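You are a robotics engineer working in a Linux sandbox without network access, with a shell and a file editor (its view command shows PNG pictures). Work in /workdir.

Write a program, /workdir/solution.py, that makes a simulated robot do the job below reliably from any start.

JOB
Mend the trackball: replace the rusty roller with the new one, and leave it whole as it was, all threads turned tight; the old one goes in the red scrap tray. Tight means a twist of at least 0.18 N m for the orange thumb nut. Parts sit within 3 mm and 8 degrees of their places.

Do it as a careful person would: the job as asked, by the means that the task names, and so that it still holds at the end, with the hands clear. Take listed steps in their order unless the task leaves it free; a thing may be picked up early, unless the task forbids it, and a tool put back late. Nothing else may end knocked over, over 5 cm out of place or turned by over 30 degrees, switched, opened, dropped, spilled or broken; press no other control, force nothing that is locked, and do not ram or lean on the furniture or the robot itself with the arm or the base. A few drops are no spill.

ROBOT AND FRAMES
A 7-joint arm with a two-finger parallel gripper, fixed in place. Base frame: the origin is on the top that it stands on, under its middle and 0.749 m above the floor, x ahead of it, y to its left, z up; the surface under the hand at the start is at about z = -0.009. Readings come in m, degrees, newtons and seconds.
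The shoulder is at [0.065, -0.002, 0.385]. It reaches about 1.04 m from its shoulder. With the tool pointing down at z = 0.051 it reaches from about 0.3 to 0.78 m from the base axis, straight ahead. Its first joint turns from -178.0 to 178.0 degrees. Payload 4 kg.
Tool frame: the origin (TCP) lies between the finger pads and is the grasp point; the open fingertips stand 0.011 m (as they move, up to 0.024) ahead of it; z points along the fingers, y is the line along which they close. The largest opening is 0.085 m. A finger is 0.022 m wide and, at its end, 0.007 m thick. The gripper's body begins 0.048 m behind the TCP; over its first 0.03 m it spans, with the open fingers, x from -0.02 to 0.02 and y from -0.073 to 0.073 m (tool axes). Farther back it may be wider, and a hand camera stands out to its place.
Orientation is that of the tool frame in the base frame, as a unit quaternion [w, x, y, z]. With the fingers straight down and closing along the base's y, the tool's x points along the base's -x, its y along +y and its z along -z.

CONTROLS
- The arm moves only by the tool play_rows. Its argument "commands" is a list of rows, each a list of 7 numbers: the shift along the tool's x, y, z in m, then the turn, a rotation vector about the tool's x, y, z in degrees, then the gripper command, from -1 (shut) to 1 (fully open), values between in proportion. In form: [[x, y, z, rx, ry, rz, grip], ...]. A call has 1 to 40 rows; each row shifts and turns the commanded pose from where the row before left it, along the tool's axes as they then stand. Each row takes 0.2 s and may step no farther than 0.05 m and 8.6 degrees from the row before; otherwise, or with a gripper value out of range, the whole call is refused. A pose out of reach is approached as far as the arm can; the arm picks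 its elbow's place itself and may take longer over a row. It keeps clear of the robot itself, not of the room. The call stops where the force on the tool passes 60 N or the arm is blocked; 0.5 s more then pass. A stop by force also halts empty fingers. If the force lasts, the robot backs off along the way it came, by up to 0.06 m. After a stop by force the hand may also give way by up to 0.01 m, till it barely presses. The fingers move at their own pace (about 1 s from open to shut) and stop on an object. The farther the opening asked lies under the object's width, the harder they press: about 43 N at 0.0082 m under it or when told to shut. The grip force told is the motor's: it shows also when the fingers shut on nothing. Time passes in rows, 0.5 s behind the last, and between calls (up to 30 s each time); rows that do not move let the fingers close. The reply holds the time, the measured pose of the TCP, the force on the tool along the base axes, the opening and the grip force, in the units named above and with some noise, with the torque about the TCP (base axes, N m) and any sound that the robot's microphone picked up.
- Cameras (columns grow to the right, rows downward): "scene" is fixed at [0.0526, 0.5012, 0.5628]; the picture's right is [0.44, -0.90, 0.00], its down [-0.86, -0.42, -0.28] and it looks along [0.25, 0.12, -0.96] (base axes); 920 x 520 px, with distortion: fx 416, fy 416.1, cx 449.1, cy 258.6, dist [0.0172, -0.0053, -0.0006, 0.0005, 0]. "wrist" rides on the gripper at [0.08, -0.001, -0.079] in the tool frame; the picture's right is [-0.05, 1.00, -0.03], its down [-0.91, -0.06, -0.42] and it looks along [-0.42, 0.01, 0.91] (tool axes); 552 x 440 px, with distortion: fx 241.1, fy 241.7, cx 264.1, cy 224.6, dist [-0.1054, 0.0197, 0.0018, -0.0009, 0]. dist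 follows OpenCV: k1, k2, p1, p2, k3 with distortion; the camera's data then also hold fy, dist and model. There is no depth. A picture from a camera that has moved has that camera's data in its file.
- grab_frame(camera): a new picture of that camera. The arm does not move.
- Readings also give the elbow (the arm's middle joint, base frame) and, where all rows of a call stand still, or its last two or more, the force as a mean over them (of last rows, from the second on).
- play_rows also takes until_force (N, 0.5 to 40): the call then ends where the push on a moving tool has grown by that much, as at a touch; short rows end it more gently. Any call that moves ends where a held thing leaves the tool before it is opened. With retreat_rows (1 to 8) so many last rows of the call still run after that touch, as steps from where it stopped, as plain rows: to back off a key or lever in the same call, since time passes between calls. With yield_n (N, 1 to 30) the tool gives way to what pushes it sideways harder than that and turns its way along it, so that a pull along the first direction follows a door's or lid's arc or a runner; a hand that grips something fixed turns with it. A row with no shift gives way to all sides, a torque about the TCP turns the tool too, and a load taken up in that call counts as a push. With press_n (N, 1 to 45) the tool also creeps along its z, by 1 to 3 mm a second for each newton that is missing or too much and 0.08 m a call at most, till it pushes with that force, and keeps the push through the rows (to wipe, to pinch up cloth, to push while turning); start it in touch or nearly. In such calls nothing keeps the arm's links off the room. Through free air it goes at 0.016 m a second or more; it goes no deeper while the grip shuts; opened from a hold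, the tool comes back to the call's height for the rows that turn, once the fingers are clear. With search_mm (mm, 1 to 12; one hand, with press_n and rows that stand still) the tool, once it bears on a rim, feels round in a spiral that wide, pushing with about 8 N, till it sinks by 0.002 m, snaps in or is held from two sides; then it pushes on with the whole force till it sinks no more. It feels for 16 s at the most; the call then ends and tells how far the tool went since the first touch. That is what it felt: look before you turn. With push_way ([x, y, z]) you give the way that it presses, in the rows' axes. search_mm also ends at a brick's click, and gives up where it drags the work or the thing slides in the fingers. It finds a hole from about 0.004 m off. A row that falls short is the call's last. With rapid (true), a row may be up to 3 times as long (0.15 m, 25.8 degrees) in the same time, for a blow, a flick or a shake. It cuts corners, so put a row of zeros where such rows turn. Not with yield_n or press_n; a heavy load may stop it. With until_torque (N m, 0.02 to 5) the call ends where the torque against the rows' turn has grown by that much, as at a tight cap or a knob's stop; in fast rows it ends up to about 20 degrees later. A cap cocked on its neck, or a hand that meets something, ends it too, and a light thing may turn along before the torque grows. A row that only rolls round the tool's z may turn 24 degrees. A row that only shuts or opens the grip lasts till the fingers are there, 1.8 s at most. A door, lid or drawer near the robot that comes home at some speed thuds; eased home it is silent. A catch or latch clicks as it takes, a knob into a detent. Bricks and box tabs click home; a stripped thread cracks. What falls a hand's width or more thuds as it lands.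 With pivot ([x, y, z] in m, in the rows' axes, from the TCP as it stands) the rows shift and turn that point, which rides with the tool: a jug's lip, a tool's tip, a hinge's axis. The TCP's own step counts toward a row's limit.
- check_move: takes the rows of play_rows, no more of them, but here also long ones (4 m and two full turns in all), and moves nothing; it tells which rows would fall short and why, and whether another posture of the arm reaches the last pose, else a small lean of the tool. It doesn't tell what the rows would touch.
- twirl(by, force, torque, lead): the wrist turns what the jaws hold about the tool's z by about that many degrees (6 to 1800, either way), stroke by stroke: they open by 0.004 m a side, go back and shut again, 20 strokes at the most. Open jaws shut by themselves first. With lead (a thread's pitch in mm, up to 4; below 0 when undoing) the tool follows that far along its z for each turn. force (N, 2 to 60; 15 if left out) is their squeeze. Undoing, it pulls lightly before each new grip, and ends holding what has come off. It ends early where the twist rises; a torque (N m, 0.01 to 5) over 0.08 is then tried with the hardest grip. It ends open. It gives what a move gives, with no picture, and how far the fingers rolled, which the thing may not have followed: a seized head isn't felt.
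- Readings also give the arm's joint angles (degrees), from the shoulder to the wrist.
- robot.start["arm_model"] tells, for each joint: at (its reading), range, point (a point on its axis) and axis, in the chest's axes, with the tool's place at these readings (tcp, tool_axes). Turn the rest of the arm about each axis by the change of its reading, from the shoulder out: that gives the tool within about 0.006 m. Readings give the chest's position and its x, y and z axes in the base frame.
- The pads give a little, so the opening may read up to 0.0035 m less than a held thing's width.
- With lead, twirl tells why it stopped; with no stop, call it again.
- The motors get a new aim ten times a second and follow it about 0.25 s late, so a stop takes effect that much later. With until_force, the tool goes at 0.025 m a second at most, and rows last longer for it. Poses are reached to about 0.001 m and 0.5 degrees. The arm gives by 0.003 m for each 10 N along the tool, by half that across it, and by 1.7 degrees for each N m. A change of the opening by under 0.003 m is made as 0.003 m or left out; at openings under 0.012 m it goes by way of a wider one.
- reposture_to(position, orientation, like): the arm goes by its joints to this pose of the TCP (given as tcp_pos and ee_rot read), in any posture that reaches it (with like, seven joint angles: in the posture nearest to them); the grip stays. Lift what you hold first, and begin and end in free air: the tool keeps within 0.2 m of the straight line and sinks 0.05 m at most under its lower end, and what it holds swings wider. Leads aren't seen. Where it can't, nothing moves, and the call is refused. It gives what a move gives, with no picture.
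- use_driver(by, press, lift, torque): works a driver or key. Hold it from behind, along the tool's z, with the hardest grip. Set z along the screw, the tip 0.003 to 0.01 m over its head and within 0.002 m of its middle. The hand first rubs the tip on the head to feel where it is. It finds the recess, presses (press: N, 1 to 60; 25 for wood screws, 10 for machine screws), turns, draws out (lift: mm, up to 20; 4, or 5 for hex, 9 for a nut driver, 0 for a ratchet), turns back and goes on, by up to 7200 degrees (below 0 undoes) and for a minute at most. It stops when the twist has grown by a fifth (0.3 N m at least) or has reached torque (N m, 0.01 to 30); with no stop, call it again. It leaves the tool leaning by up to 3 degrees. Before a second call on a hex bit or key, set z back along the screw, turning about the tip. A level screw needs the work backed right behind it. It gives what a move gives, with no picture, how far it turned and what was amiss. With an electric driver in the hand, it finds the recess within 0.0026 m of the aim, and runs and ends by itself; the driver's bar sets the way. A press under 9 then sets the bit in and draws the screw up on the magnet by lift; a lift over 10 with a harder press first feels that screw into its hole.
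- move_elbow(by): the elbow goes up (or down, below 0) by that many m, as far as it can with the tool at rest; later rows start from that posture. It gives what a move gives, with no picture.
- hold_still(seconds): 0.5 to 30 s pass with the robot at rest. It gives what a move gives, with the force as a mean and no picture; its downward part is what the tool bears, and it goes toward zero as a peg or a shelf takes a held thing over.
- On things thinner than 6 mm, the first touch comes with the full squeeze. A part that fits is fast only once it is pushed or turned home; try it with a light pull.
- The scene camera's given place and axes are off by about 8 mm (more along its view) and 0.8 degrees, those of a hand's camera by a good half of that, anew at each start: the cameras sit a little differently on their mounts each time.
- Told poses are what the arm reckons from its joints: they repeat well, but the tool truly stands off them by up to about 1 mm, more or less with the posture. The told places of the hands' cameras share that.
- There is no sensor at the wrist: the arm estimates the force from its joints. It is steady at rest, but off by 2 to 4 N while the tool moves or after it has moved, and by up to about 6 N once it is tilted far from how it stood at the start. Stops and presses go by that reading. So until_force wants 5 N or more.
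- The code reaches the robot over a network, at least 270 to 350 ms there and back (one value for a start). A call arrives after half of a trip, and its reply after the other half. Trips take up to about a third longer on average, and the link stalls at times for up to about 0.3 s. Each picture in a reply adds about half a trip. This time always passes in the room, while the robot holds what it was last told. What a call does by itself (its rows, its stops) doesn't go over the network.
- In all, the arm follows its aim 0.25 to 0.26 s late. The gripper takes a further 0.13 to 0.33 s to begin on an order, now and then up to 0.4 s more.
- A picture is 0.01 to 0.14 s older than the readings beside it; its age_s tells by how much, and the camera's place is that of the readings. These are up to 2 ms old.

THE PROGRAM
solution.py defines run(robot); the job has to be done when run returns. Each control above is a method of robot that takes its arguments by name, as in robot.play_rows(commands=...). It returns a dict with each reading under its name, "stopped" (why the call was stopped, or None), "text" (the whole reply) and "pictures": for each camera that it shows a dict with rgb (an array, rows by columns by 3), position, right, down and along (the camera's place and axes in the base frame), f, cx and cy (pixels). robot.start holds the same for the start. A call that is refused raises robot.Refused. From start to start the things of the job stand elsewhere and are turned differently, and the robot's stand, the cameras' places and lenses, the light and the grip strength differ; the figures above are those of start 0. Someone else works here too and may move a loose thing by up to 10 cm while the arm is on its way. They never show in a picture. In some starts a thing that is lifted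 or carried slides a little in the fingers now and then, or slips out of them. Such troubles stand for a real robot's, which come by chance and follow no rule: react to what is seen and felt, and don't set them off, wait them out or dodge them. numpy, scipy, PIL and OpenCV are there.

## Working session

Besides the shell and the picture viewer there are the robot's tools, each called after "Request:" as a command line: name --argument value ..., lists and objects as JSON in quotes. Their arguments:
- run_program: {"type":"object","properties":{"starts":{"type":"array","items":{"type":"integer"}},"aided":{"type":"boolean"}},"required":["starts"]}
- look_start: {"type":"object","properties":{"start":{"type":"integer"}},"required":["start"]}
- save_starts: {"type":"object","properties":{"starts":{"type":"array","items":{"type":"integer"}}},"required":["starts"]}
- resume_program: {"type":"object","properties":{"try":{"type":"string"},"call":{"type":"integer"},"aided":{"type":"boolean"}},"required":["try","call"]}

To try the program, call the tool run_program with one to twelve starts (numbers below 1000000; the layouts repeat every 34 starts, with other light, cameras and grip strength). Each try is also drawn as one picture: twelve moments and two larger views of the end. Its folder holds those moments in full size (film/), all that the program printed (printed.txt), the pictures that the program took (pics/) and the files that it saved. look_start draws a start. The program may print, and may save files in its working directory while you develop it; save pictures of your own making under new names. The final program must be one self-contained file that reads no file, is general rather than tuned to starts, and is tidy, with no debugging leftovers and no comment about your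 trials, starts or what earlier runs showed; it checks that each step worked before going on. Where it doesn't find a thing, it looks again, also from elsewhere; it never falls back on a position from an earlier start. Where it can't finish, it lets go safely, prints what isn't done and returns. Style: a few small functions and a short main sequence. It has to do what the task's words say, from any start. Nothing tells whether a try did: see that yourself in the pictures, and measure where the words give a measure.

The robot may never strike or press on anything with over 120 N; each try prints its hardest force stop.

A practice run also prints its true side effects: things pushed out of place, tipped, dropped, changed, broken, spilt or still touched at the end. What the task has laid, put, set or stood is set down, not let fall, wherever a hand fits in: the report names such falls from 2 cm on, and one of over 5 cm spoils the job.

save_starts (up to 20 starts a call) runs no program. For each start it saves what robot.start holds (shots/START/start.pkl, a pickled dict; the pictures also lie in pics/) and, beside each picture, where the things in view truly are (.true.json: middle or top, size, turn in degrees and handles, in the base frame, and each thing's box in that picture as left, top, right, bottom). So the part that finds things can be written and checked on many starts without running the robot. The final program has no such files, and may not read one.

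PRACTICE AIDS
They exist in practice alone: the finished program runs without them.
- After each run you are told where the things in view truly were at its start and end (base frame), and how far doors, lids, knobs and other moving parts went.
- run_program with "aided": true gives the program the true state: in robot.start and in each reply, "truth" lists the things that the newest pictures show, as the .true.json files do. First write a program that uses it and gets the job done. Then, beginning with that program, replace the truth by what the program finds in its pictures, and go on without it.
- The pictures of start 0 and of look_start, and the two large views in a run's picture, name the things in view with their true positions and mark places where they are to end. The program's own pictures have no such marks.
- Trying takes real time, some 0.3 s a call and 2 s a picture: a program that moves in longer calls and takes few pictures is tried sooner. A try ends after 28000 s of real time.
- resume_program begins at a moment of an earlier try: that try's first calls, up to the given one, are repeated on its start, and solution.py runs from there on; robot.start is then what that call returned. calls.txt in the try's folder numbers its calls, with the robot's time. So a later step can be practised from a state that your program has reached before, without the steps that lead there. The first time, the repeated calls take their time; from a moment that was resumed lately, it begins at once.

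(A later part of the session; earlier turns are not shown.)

Request:
run_program --starts '[2049,2073,2041,2052,2054,2042,2044,2047]' --aided true

```text
start 2049: the program ran to its end; ended at 1711 s after 379 calls; force stops 0; side effects: tb roller on the floor; picture: runs/037_start2049/film.png
truly, at the start (base frame, m): trackball base middle [0.104, 0.421, 0.029], turned 135.0 degrees; new roller middle [0.216, 0.197, 0.012], turned 96.0 degrees; red ball middle [0.104, 0.421, 0.046], turned 135.0 degrees; trackball cover middle [0.104, 0.421, 0.06], turned 135.0 degrees; orange thumb nut middle [0.146, 0.379, 0.062], turned 135.0 degrees; orange thumb nut middle [0.063, 0.462, 0.062], turned 135.0 degrees; scrap top [0.106, 0.775, -0.004], turned 93.0 degrees; trackball leaflet middle [-0.162, 0.473, 0.124], turned 91.0 degrees
truly, at the end (base frame, m): trackball base middle [0.104, 0.421, 0.029], turned 135.0 degrees; new roller middle [0.571, 0.37, -0.725], turned -5.0 degrees; steel roller middle [0.122, 0.397, 0.024], turned -135.0 degrees; idler roller middle [0.074, 0.42, 0.024], turned 90.0 degrees; red ball middle [0.175, 0.585, 0.02], turned 120.0 degrees; trackball cover middle [0.176, 0.584, 0.002], turned -45.0 degrees; optical sensor middle [0.021, 0.574, 0.008], turned 90.0 degrees; optical sensor middle [0.099, 0.374, 0.031], turned -135.0 degrees; orange thumb nut middle [0.216, 0.329, -0.001], turned 90.0 degrees; orange thumb nut middle [-0.008, 0.513, -0.001], turned 61.0 degrees; rusty roller middle [0.112, 0.752, 0.006], turned 29.0 degrees; scrap top [0.106, 0.775, -0.004], turned 93.0 degrees; spares tray middle [0.181, 0.188, 0.003], turned 93.0 degrees
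put_in, try 1: injected new in
put_in, try 2: the new roller is nowhere to be seen
put_in, try 3: the new roller is nowhere to be seen
put_in, try 4: the new roller is nowhere to be seen
put_in, try 5: a move ended early (stopped in row 14: the arm was blocked (forearm on something outside); the commanded pose is now the measured one)
put_in, try 6: a move ended early (stopped in row 31: the arm was blocked (upper arm on something outside); the commanded pose is now the measured one)
put_in, try 7: a move ended early (stopped in row 4: the arm was blocked; the commanded pose is now the measured one)
Stopped, as put_in keeps failing. Not done: swap the roller, close the trackball.
calls 379 real 2039 cpu 561

start 2073: the program ran to its end; ended at 1536 s after 333 calls; force stops 0; side effects: none; picture: runs/037_start2073/film.png
truly, at the start (base frame, m): trackball base middle [0.313, 0.378, 0.035], turned 19.0 degrees; new roller middle [0.169, 0.148, 0.016], turned 61.0 degrees; red ball middle [0.313, 0.378, 0.052], turned 19.0 degrees; trackball cover middle [0.313, 0.378, 0.067], turned 19.0 degrees; orange thumb nut middle [0.256, 0.358, 0.068], turned 19.0 degrees; orange thumb nut middle [0.371, 0.398, 0.068], turned 19.0 degrees; scrap top [0.481, 0.607, -0.001], turned 43.0 degrees; trackball leaflet middle [0.046, 0.524, 0.128], turned 58.0 degrees; spares tray middle [0.13, 0.165, 0.007], turned 61.0 degrees; red scrap tray middle [0.481, 0.607, 0.009], turned 43.0 degrees
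truly, at the end (base frame, m): trackball base middle [0.316, 0.377, 0.035], turned 20.0 degrees; new roller middle [0.076, 0.148, 0.01], turned -159.0 degrees; steel roller middle [0.285, 0.371, 0.029], turned 110.0 degrees; idler roller middle [0.329, 0.405, 0.029], turned -25.0 degrees; red ball middle [0.309, 0.562, 0.026], turned 60.0 degrees; trackball cover middle [0.308, 0.561, 0.006], turned 30.0 degrees; optical sensor middle [0.195, 0.48, 0.013], turned 0.0 degrees; optical sensor middle [0.274, 0.403, 0.036], turned 110.0 degrees; orange thumb nut middle [0.451, 0.434, 0.003], turned -116.0 degrees; orange thumb nut middle [0.169, 0.345, 0.003], turned -94.0 degrees; rusty roller middle [0.486, 0.583, 0.01], turned 43.0 degrees; scrap top [0.481, 0.608, -0.001], turned 43.0 degrees; trackball leaflet middle [0.046, 0.524, 0.128], turned 58.0 degrees; red scrap tray middle [0.481, 0.608, 0.009], turned 43.0 degrees; spares tray middle [0.131, 0.166, 0.007], turned 62.0 degrees; red lead plug middle [0.137, 0.765, 0.001], turned 72.0 degrees
put_in, try 1: injected new in
put_in, try 2: the new roller is nowhere to be seen
put_in, try 3: the new roller is nowhere to be seen
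put_in, try 4: the new roller is nowhere to be seen
put_in, try 5: the new roller is nowhere to be seen
put_in, try 6: the new roller is nowhere to be seen
put_in, try 7: the new roller is nowhere to be seen
Stopped, as put_in keeps failing. Not done: swap the roller, close the trackball.
calls 333 real 1901 cpu 578

start 2041: the program ran to its end; ended at 1595 s after 496 calls; force stops 0; side effects: none; picture: runs/037_start2041/film.png
truly, at the start (base frame, m): trackball base middle [0.331, 0.329, 0.031], turned 129.0 degrees; new roller middle [0.251, 0.146, 0.014], turned 82.0 degrees; red ball middle [0.331, 0.329, 0.047], turned 129.0 degrees; trackball cover middle [0.331, 0.329, 0.062], turned 129.0 degrees; orange thumb nut middle [0.368, 0.284, 0.063], turned 129.0 degrees; orange thumb nut middle [0.295, 0.373, 0.063], turned 129.0 degrees; scrap top [0.382, 0.697, -0.002], turned 54.0 degrees; spares tray middle [0.211, 0.147, 0.005], turned 82.0 degrees
truly, at the end (base frame, m): trackball base middle [0.338, 0.322, 0.031], turned 123.0 degrees; new roller middle [0.36, 0.341, 0.026], turned 123.0 degrees; steel roller middle [0.351, 0.296, 0.026], turned -147.0 degrees; idler roller middle [0.31, 0.328, 0.026], turned 78.0 degrees; red ball middle [0.234, 0.505, 0.023], turned 135.0 degrees; trackball cover middle [0.233, 0.503, 0.004], turned 45.0 degrees; optical sensor middle [0.317, 0.382, 0.024], turned 151.0 degrees; optical sensor middle [0.323, 0.278, 0.033], turned -147.0 degrees; orange thumb nut middle [0.385, 0.496, 0.002], turned 151.0 degrees; orange thumb nut middle [0.426, 0.432, 0.002], turned 121.0 degrees; rusty roller middle [0.365, 0.694, 0.008], turned -125.0 degrees; scrap top [0.382, 0.697, -0.002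], turned 54.0 degrees; spares tray middle [0.211, 0.147, 0.005], turned 82.0 degrees; red scrap tray middle [0.382, 0.697, 0.009], turned 54.0 degrees; trackball leaflet middle [-0.065, 0.507, 0.127], turned 87.0 degrees
scrap, try 1: the scrap tray is nowhere to be seen
scrap, try 2: the scrap tray is nowhere to be seen
put_in, try 1: injected new in
put_in, try 2: something is in the way at the new roller
plug_in, try 1: injected sensor in
plug_in, try 2: a move ended early (stopped in row 20: the arm was blocked (hand on something outside); the commanded pose is now the measured one)
plug_in, try 3: a move ended early (stopped in row 3: the arm was blocked (hand on something outside); the commanded pose is now the measured one)
plug_in, try 4: something lies where the sensor was to be set down
plug_in, try 5: the sensor does not go into its place
plug_in, try 6: the sensor is not down in its seat
plug_in, try 7: the fingers missed the sensor
Stopped, as plug_in keeps failing. Not done: swap the roller, close the trackball.
calls 496 real 1747 cpu 226

start 2052: the program ran to its end; ended at 1946 s after 761 calls; force stops 0; side effects: none; picture: runs/037_start2052/film.png
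truly, at the start (base frame, m): trackball base middle [0.193, 0.539, 0.027], turned 73.0 degrees; new roller middle [0.249, 0.123, 0.011], turned 87.0 degrees; red ball middle [0.193, 0.539, 0.043], turned 73.0 degrees; trackball cover middle [0.193, 0.539, 0.056], turned 73.0 degrees; orange thumb nut middle [0.177, 0.487, 0.058], turned 73.0 degrees; orange thumb nut middle [0.209, 0.592, 0.058], turned 73.0 degrees; scrap top [0.327, 0.692, -0.004], turned 45.0 degrees
truly, at the end (base frame, m): trackball base middle [0.181, 0.54, 0.027], turned 70.0 degrees; red ball middle [0.181, 0.54, 0.043], turned 83.0 degrees; trackball cover middle [0.182, 0.54, 0.056], turned 71.0 degrees; orange thumb nut middle [0.163, 0.488, 0.058], turned 10.0 degrees; orange thumb nut middle [0.199, 0.591, 0.058], turned 23.0 degrees; rusty roller middle [0.328, 0.701, 0.005], turned 74.0 degrees; scrap top [0.327, 0.694, -0.004], turned 45.0 degrees; red scrap tray middle [0.327, 0.694, 0.005], turned 45.0 degrees; trackball leaflet middle [-0.034, 0.471, 0.125], turned 80.0 degrees; red lead plug middle [-0.023, 0.737, -0.002], turned 84.0 degrees; red patch lead middle [-0.184, 0.746, -0.005]
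scrap, try 1: injected rusty out
scrap, try 2: something is in the way at the rusty roller
put_in, try 1: injected new in
plug_in, try 1: injected sensor in
screw_on, try 1: the fingers missed the thumb nut
calls 761 real 2318 cpu 185

start 2054: the program ran to its end; ended at 1819 s after 743 calls; force stops 0; side effects: none; picture: runs/037_start2054/film.png
truly, at the start (base frame, m): trackball base middle [0.467, 0.026, 0.029], turned -6.0 degrees; new roller middle [0.236, -0.131, 0.012], turned 14.0 degrees; red ball middle [0.467, 0.026, 0.045], turned -6.0 degrees; trackball cover middle [0.467, 0.026, 0.06], turned -6.0 degrees; orange thumb nut middle [0.41, 0.032, 0.061], turned -6.0 degrees; orange thumb nut middle [0.524, 0.02, 0.061], turned -6.0 degrees; scrap top [0.818, 0.038, -0.003], turned -2.0 degrees
truly, at the end (base frame, m): trackball base middle [0.465, 0.029, 0.029], turned -9.0 degrees; red ball middle [0.465, 0.029, 0.045], turned -3.0 degrees; trackball cover middle [0.466, 0.028, 0.059], turned -9.0 degrees; orange thumb nut middle [0.408, 0.037, 0.061], turned -19.0 degrees; orange thumb nut middle [0.521, 0.02, 0.061], turned 44.0 degrees; rusty roller middle [0.8, 0.054, 0.007], turned -66.0 degrees; scrap top [0.82, 0.039, -0.003], turned -3.0 degrees; trackball leaflet middle [0.47, 0.268, 0.125], turned 10.0 degrees; red scrap tray middle [0.82, 0.039, 0.007], turned -3.0 degrees; spares tray middle [0.223, -0.093, 0.003], turned 14.0 degrees
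scrap, try 1: injected rusty out
put_in, try 1: injected new in
plug_in, try 1: injected sensor in
plug_in, try 2: something lies where the sensor was to be set down
calls 743 real 2220 cpu 172

start 2042: the program ran to its end; ended at 777 s after 245 calls; force stops 0; side effects: tb roller worn was dropped, not set down; picture: runs/037_start2042/film.png
truly, at the start (base frame, m): trackball base middle [0.081, -0.465, 0.036], turned 133.0 degrees; new roller middle [0.189, -0.787, 0.019], turned 87.0 degrees; red ball middle [0.081, -0.465, 0.052], turned 133.0 degrees; trackball cover middle [0.081, -0.465, 0.066], turned 133.0 degrees; orange thumb nut middle [0.119, -0.506, 0.067], turned 133.0 degrees; orange thumb nut middle [0.042, -0.423, 0.067], turned 133.0 degrees; rusty roller middle [0.099, -0.442, 0.031], turned 133.0 degrees; scrap top [0.046, -0.213, 0.004], turned 135.0 degrees; red scrap tray middle [0.046, -0.213, 0.015], turned 135.0 degrees
truly, at the end (base frame, m): trackball base middle [0.08, -0.465, 0.036], turned 133.0 degrees; new roller middle [0.189, -0.787, 0.019], turned 87.0 degrees; steel roller middle [0.097, -0.489, 0.031], turned -137.0 degrees; idler roller middle [0.051, -0.464, 0.031], turned 88.0 degrees; red ball middle [0.169, -0.602, 0.027], turned 150.0 degrees; trackball cover middle [0.17, -0.602, 0.009], turned 45.0 degrees; optical sensor middle [0.033, -0.64, 0.016], turned 150.0 degrees; optical sensor middle [0.074, -0.51, 0.037], turned -137.0 degrees; orange thumb nut middle [-0.024, -0.372, 0.007], turned 13.0 degrees; orange thumb nut middle [0.0, -0.576, 0.007], turned 108.0 degrees; rusty roller middle [0.142, -0.396, 0.009], turned 136.0 degrees; scrap top [0.046, -0.213, 0.004],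 turned 135.0 degrees; red scrap tray middle [0.046, -0.213, 0.015], turned 135.0 degrees; trackball leaflet middle [-0.16, -0.557, 0.132], turned 104.0 degrees; spares tray middle [0.149, -0.789, 0.01], turned 87.0 degrees
scrap, try 1: injected rusty out
scrap, try 2: something is in the way at the rusty roller
scrap, try 3: something is in the way at the rusty roller
scrap, try 4: something is in the way at the rusty roller
scrap, try 5: something is in the way at the rusty roller
scrap, try 6: something is in the way at the rusty roller
scrap, try 7: something is in the way at the rusty roller
Stopped, as scrap keeps failing. Not done: swap the roller, close the trackball.
calls 245 real 888 cpu 104

start 2044: the program ran to its end; ended at 1684 s after 669 calls; force stops 0; side effects: none; picture: runs/037_start2044/film.png
truly, at the start (base frame, m): trackball base middle [0.548, 0.241, 0.031], turned -167.0 degrees; new roller middle [0.757, 0.38, 0.013], turned 168.0 degrees; red ball middle [0.548, 0.24, 0.047], turned -167.0 degrees; trackball cover middle [0.548, 0.241, 0.062], turned -167.0 degrees; orange thumb nut middle [0.605, 0.254, 0.063], turned -167.0 degrees; orange thumb nut middle [0.491, 0.227, 0.063], turned -167.0 degrees; scrap top [0.173, 0.204, -0.003], turned -141.0 degrees; trackball leaflet middle [0.542, -0.038, 0.126], turned -171.0 degrees; red lead plug middle [0.283, -0.149, -0.001], turned -168.0 degrees; orange lead plug middle [0.259, -0.18, -0.001], turned 164.0 degrees; red patch lead middle [0.332, -0.283, -0.005]; orange lead plug middle [0.244, -0.187, -0.001], turned 172.0 degrees
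truly, at the end (base frame, m): trackball base middle [0.549, 0.241, 0.031], turned -166.0 degrees; red ball middle [0.549, 0.241, 0.047], turned -179.0 degrees; trackball cover middle [0.55, 0.242, 0.062], turned -166.0 degrees; orange thumb nut middle [0.606, 0.255, 0.063], turned 85.0 degrees; orange thumb nut middle [0.492, 0.227, 0.063], turned 144.0 degrees; rusty roller middle [0.205, 0.197, 0.007], turned -51.0 degrees; scrap top [0.174, 0.204, -0.003], turned -141.0 degrees; spares tray middle [0.755, 0.346, 0.004], turned 167.0 degrees; trackball leaflet middle [0.542, -0.038, 0.126], turned -171.0 degrees
scrap, try 1: injected rusty out
scrap, try 2: something is in the way at the rusty roller
put_in, try 1: injected new in
plug_in, try 1: injected sensor in
calls 669 real 2031 cpu 139

start 2047: the program ran to its end; ended at 1877 s after 751 calls; force stops 0; side effects: none; picture: runs/037_start2047/film.png
truly, at the start (base frame, m): trackball base middle [0.255, 0.552, 0.031], turned -177.0 degrees; new roller middle [0.43, 0.738, 0.014], turned -126.0 degrees; red ball middle [0.255, 0.552, 0.047], turned -177.0 degrees; trackball cover middle [0.255, 0.552, 0.061], turned -177.0 degrees; orange thumb nut middle [0.311, 0.555, 0.063], turned -177.0 degrees; orange thumb nut middle [0.198, 0.549, 0.063], turned -177.0 degrees; scrap top [0.063, 0.249, -0.002], turned -156.0 degrees; trackball leaflet middle [0.464, 0.295, 0.127], turned -131.0 degrees; red lead plug middle [0.313, 0.1, 0.001], turned -94.0 degrees
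truly, at the end (base frame, m): trackball base middle [0.255, 0.551, 0.031], turned -178.0 degrees; red ball middle [0.255, 0.551, 0.047], turned -179.0 degrees; trackball cover middle [0.255, 0.551, 0.061], turned -178.0 degrees; orange thumb nut middle [0.312, 0.553, 0.063], turned 131.0 degrees; orange thumb nut middle [0.198, 0.549, 0.063], turned 112.0 degrees; rusty roller middle [0.077, 0.274, 0.008], turned -65.0 degrees; scrap top [0.063, 0.249, -0.002], turned -156.0 degrees; spares tray middle [0.464, 0.717, 0.005], turned -126.0 degrees; trackball leaflet middle [0.464, 0.295, 0.127], turned -131.0 degrees; red scrap tray middle [0.063, 0.249, 0.008], turned -156.0 degrees
put_in, try 1: injected new in
plug_in, try 1: injected sensor in
screw_on, try 1: injected thumb in
calls 751 real 2383 cpu 130
```

```bash
cd /workdir && ls && ls src dev runs | head -150 && wc -l src/*
```

```text
__pycache__
dev
pics
runs
shots
solution.py
src
start0
dev:
D.npy
L.py
audit.py
build.sh
cal16.pkl
ds.sh
e_survey.py
ev.sh
fault_list.py
faults.py
final_030.py
g1.py
g2.py
lg.sh
lib0.py
m.png
m2.png
mk_roll.py
mont.py
nips.py
nutlog.py
ov.py
ov_scene_0.png
ov_scene_12.png
ov_scene_24.png
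ov_wrist_0.png
ov_wrist_17.png
roll.pkl
rollers.pkl
slides.py
src_020
src_021
src_028
src_030
src_036
sub.py
t_a.py
t_b.py
t_blind.py
t_c.py
t_cal.py
t_col.py
t_d.py
t_dim.py
t_e.py
t_f.py
t_free.py
t_g.py
t_h.py
t_hole.py
t_i.py
t_j.py
t_k.py
t_l.py
t_m.py
t_n.py
t_new.py
t_o.py
t_p.py
t_plate.py
t_q.py
t_r.py
t_s.py
t_scene.py
t_spot.py
t_u.py
tail.py
track.py
v0.py
x_tight.py

runs:
002_start1
004_start0
005_start0
006_start0
007_start0
008_start0
009_start0
010_start0
011_start0
012_start0
013_start0
014_start0
015_start0
016_start1
016_start13
016_start2
016_start21
016_start29
016_start30
016_start4
016_start8
017_start1
017_start2
017_start30
017_start7
018_start1
018_start2
018_start7
018_start8
019_start21
019_start29
019_start30
019_start4
020_start135
020_start21
020_start237
020_start340
020_start4
020_start445
020_start553
020_start658
021_start2
021_start29
021_start30
021_start340
021_start4
021_start445
021_start658
021_start7
022_start1
022_start10
022_start11
022_start13
022_start8
022_start9
023_start1
023_start10
023_start11
023_start13
023_start14
023_start8
024_start1
024_start10
024_start11
024_start13
024_start14
024_start8
025_start1
025_start10
025_start11
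025_start13
025_start14
025_start8
026_start1021
026_start1025
026_start1026
026_start1028
   99 src/1_geometry.py
   75 src/2_parts.py
  340 src/3_vision.py
  218 src/4_hand.py
  373 src/5_bench.py
  392 src/6_job.py
 1497 total
```

```bash
cd /workdir && cat src/1_geometry* src/2_parts* src/3_vision*
```

```text
"""Mend a trackball: open it, swap the rusty roller for the new one, and close it again.

Lengths are in mm and angles in degrees. Poses are 4 x 4 matrices in the robot's base frame.
"""
from contextlib import suppress
from dataclasses import dataclass, replace
from itertools import chain, islice, product

import cv2
import numpy as np
from numpy.linalg import inv, norm
from scipy.optimize import least_squares
from scipy.spatial.transform import Rotation


class Trouble(Exception):
    """A step did not work."""


# ---------------------------------------------------------------- geometry

UP = np.array([0.0, 0.0, 1.0])


def frame(shift=(0, 0, 0), turn=(0, 0, 0)):
    pose = np.eye(4)
    pose[:3, :3] = Rotation.from_rotvec(turn, degrees=True).as_matrix()
    pose[:3, 3] = shift
    return pose


def spin(yaw):
    return frame(turn=(0, 0, yaw))


def shifted(pose, by):
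    return frame(by) @ pose


def raised(pose, by):
    return shifted(pose, by * UP)


def turned(pose, turn, pivot):
    return frame(pivot, turn) @ frame(-pivot) @ pose


def apply(pose, points):
    return np.asarray(points) @ pose[:3, :3].T + pose[:3, 3]


def turn_of(pose):
    return Rotation.from_matrix(pose[:3, :3]).as_rotvec(degrees=True)


def turn_between(a, b):
    """The shortest turn that takes direction a to direction b."""
    axis = np.cross(a, b)
    return axis / max(norm(axis), 1e-9) * np.degrees(np.arctan2(norm(axis), np.dot(a, b)))


def bearing(vector):
    return np.degrees(np.arctan2(vector[1], vector[0]))


def wrap(angle):
    return (angle + 180) % 360 - 180


def apart(a, b):
    """The level distance between two poses."""
    return norm(a[:2, 3] - b[:2, 3])


def box(xs, ys, zs):
    return np.array([[x, y, z] for x in xs for y in ys for z in zs], float)


def post(radius, zs, x=0, y=0):
    ring = np.radians(np.arange(0, 360, 10))
    return np.array([[x + radius * np.cos(a), y + radius * np.sin(a), z] for z in zs for a in ring])


def rod(radius, xs):
    return post(radius, xs)[:, [2, 0, 1]]


def sphere(radius):
    levels = np.radians(np.arange(-85, 90, 10))
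    return np.vstack([post(radius * np.cos(a), [radius * np.sin(a)]) for a in levels])


def level_grid(centre, radius, cell):
    """Points of a level square round centre; rows run along y and columns along x."""
    count = int(radius / cell)
    x, y = np.meshgrid(*[np.arange(-count, count + 1) * cell] * 2)
    return np.dstack([x, y, 0 * x]) + centre


# ---------------------------------------------------------------- the things
# A shape is a list of (colour, corners of a convex solid) at nominal size.

NUT = [("orange", post(12.45, (3.8, 15.4))),
       ("not orange", post(5.5, (0, 3.8))),
       ("not bright", post(2.8, [15.4]))]
COVER = [("yellow", box((-73, 73), (-64, 64), (0, 4))),
         ("dark", post(34, (4, 11))),
         ("dark", box((-19.6, 19.6), (50.6, 57.8), (4, 19.6))),
         ("dark", box((-19.6, 19.6), (-57.8, -50.6), (4, 19.6)))]
BALL = [("red", sphere(28.6))]
SENSOR = [("blue", box((-6.9, 6.9), (-8.8, 8.8), (8.4, 33.1))),
          ("blue", box((-16.3, -6.9), (-6.9, 6.9), (25.2, 32.8))),
          ("not bright", box((-4.4, 4.4), (-4.4, 4.4), (0, 8.4))),
          ("not blue", box((-4.1, 4.1), (-5.15, 5.15), [33.1]))]
ROLLER = [("grey", np.r_[rod(7.9, (-12, 12)), rod(6.3, (-19.5, 19.5))]),
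          ("grey", rod(12.7, (25.4, 27.2)))]
GLEAM = [("pale", rod(2.4, (-19, 19)) + 3 * UP)]
RUST = [("rust", rod(7.9, (-11, 11)))]
BASE = [("dark", box((-79.3, 79.3), (-73.4, 73.4), (2, 14))),
        ("yellow", box((-70.4, 70.4), (-72.2, -64), (13.9, 14)))]
SCRAP_TRAY = [("red", box((-64, 64), (-64, 64), (2, 28)))]
SPARES_TRAY = [("green", box((-75, 75), (-90, 90), (0, 10)))]

# Where the parts sit, in the frame of the trackball's base.
COVER_SEAT = frame((0, 0, 58.2))
NUT_SEATS = [frame((-58, 0, 62.2)), frame((58, 0, 62.2))]
BALL_SEAT = frame((0, 0, 53.6))
ROLLER_SEATS = [frame((0, -29.2, 31.8)), frame((-29.2, 0, 31.8), (0, 0, 90))]
IDLER_SEAT = frame((20.6, 20.6, 31.8), (0, 0, -45))
SENSOR_SEATS = [seat @ frame((41.2, 0, -9.8)) for seat in ROLLER_SEATS]

# The ways that a part can lie on a level surface, the proper one first.
NUT_RESTS = [frame(), frame((0, 0, 12.45), (0, 90, 0)), frame((0, 0, 15.4), (180, 0, 0))]
SENSOR_RESTS = [frame(), frame((0, 0, 6.9), (0, 90, 0)), frame((0, 0, 3.5), (0, -63, 0)),
                frame((0, 0, 8.8), (90, 0, 0)), frame((0, 0, 8.8), (-90, 0, 0)),
                frame((0, 0, 33.1), (180, 0, 0))]
ROLLER_RESTS = [frame((0, 0, 9.5), (0, -7, 0))]
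BALL_RESTS = [frame((0, 0, 28.6))]


def posed(shape, pose):
    return [(colour, apply(pose, corners)) for colour, corners in shape]


def scaled(shape, scale):
    return [(colour, corners * scale) for colour, corners in shape]


def corners_of(shape):
    return np.vstack([corners for _, corners in shape])


def upward(shape):
    return sorted(shape, key=lambda solid: round(solid[1][:, 2].max(), 3))


def rim_of(tray):
    x, y, z = corners_of(tray).max(0)
    walls = box((x - 4, x), (-y, y), (0, z)), box((-x, x), (y - 4, y), (0, z))
    return [(tray[0][0], wall * [side, side, 1]) for wall in walls for side in (-1, 1)]


CLOSED = posed(COVER, COVER_SEAT) + [("red", np.r_[post(24, [69]), post(15, [78])])]
STUD_END = [("not yellow", post(3, (10, 12.8)))]
POSTS = ([("dark", post(6, (14, 58.2), x, y)) for x in (-64, 64) for y in (-54, 54)]
         + [("dark", post(4, (14, 75), x)) for x in (-58, 58)])

# The robot stands with its mast on a plate that overhangs the table.
PLATE = box((-120, 122), (-120, 238), (60, 102))
STAND = [("dark", post(100, (0, 102))),
         ("grey", post(55, (0, 450), 60)),
         ("grey", post(35, (0, 700), -60, 180))]


# ---------------------------------------------------------------- seeing

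def ramp(value, zero, one):
    return np.clip((value - zero) / (one - zero), 0, 1)


COLOURS = {
    "yellow": lambda r, g, b: ramp(b / g, .8, .25) * ramp(g / r, .48, .6) * ramp(g / r, 1.25, 1.05),
    "orange": lambda r, g, b: ramp(g / r, .8, .5) * ramp(g / r, .22, .34) * ramp(b / g, 1.05, .8),
    "red": lambda r, g, b: ramp(g / r, .65, .28),
    "rust": lambda r, g, b: ramp(g / r, .9, .5) * ramp(g / r, .25, .38),
    "blue": lambda r, g, b: ramp(b / r, 1.05, 1.8) * ramp(b / g, 1, 1.25),
    "green": lambda r, g, b: ramp(g / r, 1.1, 1.9) * ramp(g / b, 1.15, 1.5),
    "grey": lambda r, g, b: ramp(np.log(abs(np.maximum(r, g) - b) + 10), 4.7, 3.1),
    "bright": lambda r, g, b: ramp(np.log(r), 2.7, 5.5),
    "pale": lambda r, g, b: ramp(np.log(b), 3.6, 5.6),
    "dark": lambda r, g, b: ramp(np.maximum(r, g), 150, 40),
}


def tone(rgb, colour):
    """How much each pixel has the named colour, from 0 to 1."""
    if colour.startswith("not "):
        return 1 - tone(rgb, colour[4:])
    return COLOURS[colour](*np.moveaxis(np.maximum(rgb, 0) + 8, -1, 0))


def paint(canvas, points, value):
    hull = cv2.convexHull(np.round(points * 16).astype(np.int32))
    cv2.fillConvexPoly(canvas, hull, value, shift=4)


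def camera_pose(picture):
    pose = frame(np.multiply(picture["position"], 1000))
    pose[:3, :3] = np.c_[picture["right"], picture["down"], picture["along"]]
    return pose


class View:
    """A picture with its camera. error is the camera's true pose in its told frame."""

    def __init__(self, picture, error=np.eye(4)):
        self.rgb = cv2.GaussianBlur(np.asarray(picture["rgb"], np.float32), (0, 0), 0.7)
        self.told = camera_pose(picture)
        self.pose = self.told @ error
        self.focal = np.array([picture["f"], picture.get("fy", picture["f"])])
        self.centre = np.array([picture["cx"], picture["cy"]])
        self.distortion = picture.get("dist", np.zeros(5))
        self.clear = np.zeros(self.rgb.shape[:2], np.float32)
        self.clear[3:-3, 3:-3] = 1

    def hide(self, solids):
        """Disregard the pixels that these solids cover."""
        for corners in solids:
            paint(self.clear, self.project(corners), 0)
        return self

    def keep(self, points):
        """Disregard the pixels outside these points."""
        inside = np.zeros_like(self.clear)
        paint(inside, self.project(points), 1)
        self.clear *= inside
        return self

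    def slopes(self, points):
        local = apply(inv(self.pose), points)
        return np.clip(local[..., :2] / np.maximum(local[..., 2:], 1), -3, 3)

    def project(self, points):
        x, y = np.moveaxis(self.slopes(points), -1, 0)
        k1, k2, p1, p2, k3 = self.distortion
        r = np.minimum(x * x + y * y, 4)
        bent = [x * k + 2 * p1 * x * y + p2 * (r + 2 * x * x),
                y * k + 2 * p2 * x * y + p1 * (r + 2 * y * y)]
        return np.stack(bent, -1) * self.focal + self.centre

    def sample(self, pixels):
        """The colours at a grid of pixel positions, and which of them are in clear view."""
        pixels = pixels.astype(np.float32)
        return (cv2.remap(self.rgb, pixels, None, cv2.INTER_CUBIC, borderMode=cv2.BORDER_REPLICATE),
                cv2.remap(self.clear, pixels, None, cv2.INTER_LINEAR) > 0.99)

    def shows(self, points):
        return self.sample(self.project(points)[None])[1][0]

    def outline(self, corners):
        """Points along a solid's outline, with their pixels and outward normals."""
        hull = cv2.convexHull(np.float32(self.slopes(corners) * 1000), returnPoints=False)[:, 0]
        first, second = hull, np.roll(hull, -1)
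        pixels = self.project(corners)
        ends = np.r_[0, np.cumsum(norm(pixels[second] - pixels[first], axis=1))]
        count = int(np.clip(ends[-1] / 2.5, 12, 160))
        spots = (np.arange(count) + 0.5) / count * ends[-1]
        side = np.searchsorted(ends, spots) - 1
        share = (spots - ends[side]) / np.diff(ends)[side]
        weights = np.zeros((count, len(corners)))
        weights[np.arange(count), first[side]] = 1 - share
        weights[np.arange(count), second[side]] = share
        points = weights @ corners
        pixels = self.project(points)
        along = self.project(points + 0.01 * (corners[second] - corners[first])[side]) - pixels
        return points, pixels, along[:, ::-1] * [1, -1] / (norm(along, axis=1)[:, None] + 1e-12)

    def covers(self, corners, pixels):
        """Which of the pixels lie within the picture of a solid."""
        hull = cv2.convexHull(np.float32(self.project(corners)))
        return np.array([cv2.pointPolygonTest(hull, tuple(pixel), True) > 0.2 for pixel in pixels])

    def edges(self, shape, pose, reach):
        """Look up to reach pixels across a shape's outline for where its colours end.

        Gives rows of (point of the shape, pixel found, normal, share of its solid's outline),
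        and how many outlines are in view.
        """
        steps = np.arange(-reach - 2, reach + 2.1, 0.5)
        solids, found, in_view = posed(shape, pose), [], 0
        for colour, corners in solids:
            sight = self.pose[:3, 3] - corners[0]
            if np.ptp(corners @ pose[:3, 2]) < 0.01 and sight @ pose[:3, 2] < 0.4 * norm(sight):
                continue    # a mark on a face that is turned away
            points, pixels, normals = self.outline(corners)
            rgb, clear = self.sample(pixels[:, None] + steps[:, None] * normals[:, None])
            for other_colour, other in solids:
                higher = other[:, 2].mean() > corners[:, 2].mean() + 1
                if other is not corners and (higher or other_colour == colour):
                    clear[self.covers(other, pixels)] = False
            tones = tone(rgb, colour)
            drop = tones[:, :-8] - tones[:, 8:]
            slope = norm(rgb[:, 5:-3] - rgb[:, 3:-5], axis=2)
            peak = (slope >= np.roll(slope, 1, 1)) & (slope > np.roll(slope, -1, 1))
            peak &= (drop > 0.15) & clear[:, :-8] & clear[:, 8:]
            merit = peak * drop * np.sqrt(slope) * np.exp(-0.5 * (steps[4:-4] / reach) ** 2)
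            row, best = np.arange(len(pixels)), merit[:, 1:-1].argmax(1) + 1
            before, top, after = (slope[row, best + k] for k in (-1, 0, 1))
            between = (after - before) / np.maximum(2 * top - before - after, 1e-6) / 4
            ends = pixels + (steps[best + 4] + between)[:, None] * normals
            rows = np.c_[apply(inv(pose), points), ends, normals, np.ones(len(row)) / len(row)]
            found.append(rows[merit[row, best] > 0])
            in_view += clear[:, len(steps) // 2].mean()
        return np.vstack(found), in_view

    def misses(self, edges, pose):
        """By how many pixels the shape at pose misses the edges found."""
        return ((self.project(apply(pose, edges[:, :3])) - edges[:, 3:5]) * edges[:, 5:7]).sum(1)

    def support(self, shape, pose):
        """The share of a shape's outline that the picture bears out."""
        edges, in_view = self.edges(shape, pose, 2)
        return edges[abs(self.misses(edges, pose)) < 1.3, 7].sum() / max(in_view, 0.3 * len(shape))


LEVEL = (8, 8, 0, 0, 0, 8)


def residuals(views, edges, pose, reach):
    """The misses in all views, with the far ones played down."""
    misses = np.concatenate([view.misses(found, pose) for view, found in zip(views, edges)])
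    return reach / 2 * np.arctan(misses * 2 / reach)


def fit(views, shape, guess, spread=LEVEL, reaches=(10, 6, 3, 2), axes=None):
    """Move a shape onto its edges. spread: how far it may shift along and turn about the axes."""
    axes = frame(guess[:3, 3]) if axes is None else axes

    def pose_at(x):
        return axes @ frame(*np.reshape(x * spread, (2, 3))) @ inv(axes) @ guess

    x = np.zeros(6)
    for reach in reaches:
        edges = [view.edges(shape, pose_at(x), reach)[0] for view in views]
        x = least_squares(lambda x: np.r_[residuals(views, edges, pose_at(x), reach), x], x).x
    return pose_at(x)


def calibrate(views, shape, guess, scale, error):
    """Fit a level shape's pose and scale together with the error of the hand's camera."""
    spread = np.array([20, 20, 8, 0.1, 6, 6, 12, 0.6, 0.6, 0.6])

    def unpack(x):
        x = x * spread
        camera = error @ frame(x[4:7], x[7:])
        for view in views:
            view.pose = view.told @ camera
        return guess @ frame((x[0], x[1], 0), (0, 0, x[2])), scale + x[3], camera

    def sized(x):
        pose, size, _ = unpack(x)
        return pose @ np.diag([size, size, size, 1])

    x = np.zeros(10)
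    for reach in (16, 12, 8, 4, 2, 2):
        pose = sized(x)
        edges = [view.edges(shape, pose, reach)[0] for view in views]
        x = least_squares(lambda x: np.r_[residuals(views, edges, sized(x), reach), x], x).x
    return unpack(x)


def peaks(values, spacing, count=8):
    """The highest places of a map, as (value, row, column)."""
    for _ in range(count):
        _, value, _, (column, row) = cv2.minMaxLoc(values)
        yield value, row, column
        cv2.circle(values, (column, row), spacing, 0, cv2.FILLED)


def search(view, shape, poses, radius):
    """Slide a shape over the level from each of the poses; gives (contrast, pose), best first."""
    corners = corners_of(shape)
    middle = (corners.min(0) + corners.max(0)) / 2
    size = norm(corners - middle, axis=1).max()
    cell = max(size / 24, radius / 200)
    centre = np.mean([apply(pose, middle) for pose in poses], axis=0)
    grid = level_grid(centre, radius + 2 * size, cell)
    rgb, clear = view.sample(view.project(grid))
    colours = sorted({colour for colour, _ in shape if not colour.startswith("not ")})
    tones = [tone(rgb, colour) * clear for colour in colours]
    eye, half = view.pose[:3, 3], int(2 * size / cell)

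    def slide(pose):
        here = apply(pose, middle)
        labels = np.zeros((2 * half + 1,) * 2, np.uint8)
        for colour, points in upward(posed(shape, pose)):
            cast = eye + (points - eye) * (centre[2] - eye[2]) / (points[:, 2:] - eye[2])
            label = colours.index(colour) + 1 if colour in colours else 99
            paint(labels, (cast - here)[:, :2] / cell + half, label)
        around = cv2.dilate(labels, np.ones((9, 9), np.uint8)) > 0
        contrasts = []
        for label, seen in enumerate(tones, 1):
            inside, outside = labels == label, around & (labels != label)
            if inside.any():
                kernel = inside / inside.sum() - outside / max(outside.sum(), 1)
                contrasts.append(cv2.matchTemplate(seen, np.float32(kernel), cv2.TM_CCORR).clip(0))
        if not contrasts:
            return [(0, pose)]
        contrast = np.prod(contrasts, axis=0) ** (1 / len(contrasts))
        return [(value, shifted(pose, (grid[row + half, column + half] - here) * [1, 1, 0]))
                for value, row, column in peaks(contrast, half // 2)]

    roughly = [slide(pose)[0][1] for pose in poses]     # the shape looks different from there
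    return sorted(chain(*map(slide, roughly)), key=lambda found: -found[0])


def locate(view, shape, poses, radius, tries=5):
    """The pose near one of poses that the picture bears out best, and how well."""
    def best_fit(starts):
        fits = [fit([view], shape, start, reaches=reaches)
                for start in starts for reaches in ((10, 6, 3, 2), (4, 3, 2))]
        return max(fits, key=lambda pose: view.support(shape, pose))

    def differ(a, b):
        return apart(a, b) > 15 or norm(turn_of(inv(a) @ b)) > 40

    found = []
    for contrast, pose in search(view, shape, poses, radius):
        if contrast > 0.2 and all(differ(other, pose) for _, other in found):
            found.append((contrast + view.support(shape, pose), pose))
    guesses = [pose for _, pose in sorted(found, key=lambda guess: -guess[0])]
    best = best_fit(poses[:1] + guesses[:tries])
    end_for_end = best_fit([turned(best, 180 * UP, best[:3, 3])])
    if view.support(shape, end_for_end) > view.support(shape, best) + 0.1:
        best = end_for_end
    stands_out = any(apart(best, guess) < 20 for guess in guesses)
    return best, view.support(shape, best) * (1 if stands_out else 0.65)


def all_yaws(pose, period=360):
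    yaws = sorted(range(-period // 2, period // 2, 15), key=abs) or [0]
    return [turned(pose, (0, 0, yaw), pose[:3, 3]) for yaw in yaws]


class Chart:
    """A top view of the table round the trackball that tells where there is room."""
    CELL = 4

    def __init__(self, views, footprint):
        self.centre = footprint.mean(0)
        self.grid = level_grid(self.centre, 520, self.CELL)
        self.distance = norm(self.grid - self.centre, axis=2)
        bare, trays, paper = np.zeros((3, *self.distance.shape), bool)
        for view in views:
            rgb, clear = view.sample(view.project(self.grid))
            shades = np.log(np.maximum(rgb, 0) + 8)
            wood = np.median(shades[clear & (abs(self.distance - 140) < 20)], axis=0)
            r, g, b = np.moveaxis(shades - wood, -1, 0)
            bare |= clear & (norm([(r - g) / 0.1, (g - b) / 0.22, g / 0.6], axis=0) < 1)
            trays |= clear & (tone(rgb, "red") + tone(rgb, "green") > 0.6)
            paper |= clear & (b - r > 0.15) & (g > -0.1)
        self.bare = self.solid(bare, 5)
        self.leaflet = self.grid[self.largest(self.solid(paper & ~self.bare, 11))]
        row = np.r_[footprint, self.grid[self.solid(trays, 9)]]
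        # The floor may look like the table, so only what lies between the things is surely table.
        self.off_table = self.inset(~self.cover(np.r_[row, self.leaflet]))
        self.off_row = self.inset(~self.cover(row)).clip(0)
        self.reach = norm((self.grid - SHOULDER)[..., :2], axis=2)
        self.workplace = self.grid[(self.off_table < 110) & (self.off_row < 170)
                                   & (self.inset(~self.cover(self.leaflet)) > 15)
                                   & (self.reach > 150) & (self.reach < 860)]

    @staticmethod
    def solid(mask, size):
        return cv2.medianBlur(np.uint8(mask), size) > 0

    def largest(self, mask):
        labels = cv2.connectedComponents(np.uint8(self.inset(~mask) < 30))[1]
        return mask & (labels == np.bincount(labels[mask], minlength=1).argmax())

    def inset(self, mask):
        """How far each cell lies inside a mask; below 0 outside it."""
        inside = cv2.distanceTransform(np.uint8(mask), cv2.DIST_L2, 5)
        outside = cv2.distanceTransform(np.uint8(~mask), cv2.DIST_L2, 5)
        return np.clip(inside - outside, -999, 999) * self.CELL

    def cover(self, points):
        mask = np.zeros(self.distance.shape, np.uint8)
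        if len(points):
            paint(mask, (points - self.grid[0, 0])[:, :2] / self.CELL, 1)
        return mask > 0

    def allows(self, pose):
        return norm(self.workplace[:, :2] - pose[:2, 3], axis=1).min() < 2 * self.CELL

    def spot_for(self, shape, taken):
        """A pose for a shape on bare table, in easy reach and clear of the footprints taken."""
        free = self.bare & ~np.any([self.cover(points) for points in taken], axis=0)
        room = self.inset(free)
        toll = 0.3 * np.maximum(abs(self.reach - 500) - 140, 0)
        toll += 0.01 * self.distance + 0.1 * self.off_row
        toll += np.maximum(self.off_table + 20 + corners_of(shape)[:, 0].max() / 3, 0)
        spots = []
        for pose in all_yaws(frame(self.centre), 180):
            outline = self.cover(apply(pose, corners_of(shape)))[100:-100, 100:-100]
            gap = cv2.erode(room, np.uint8(outline))
            merit = np.minimum(gap, 45) + 6 * np.minimum(gap - 15, 0) - toll
            best = np.unravel_index(merit.argmax(), merit.shape)
            spots.append((merit[best], shifted(pose, self.grid[best] - self.centre)))
        DBG('spot_for', round(max(spot[0] for spot in spots)))
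        return max(spots, key=lambda spot: spot[0])[1]
```

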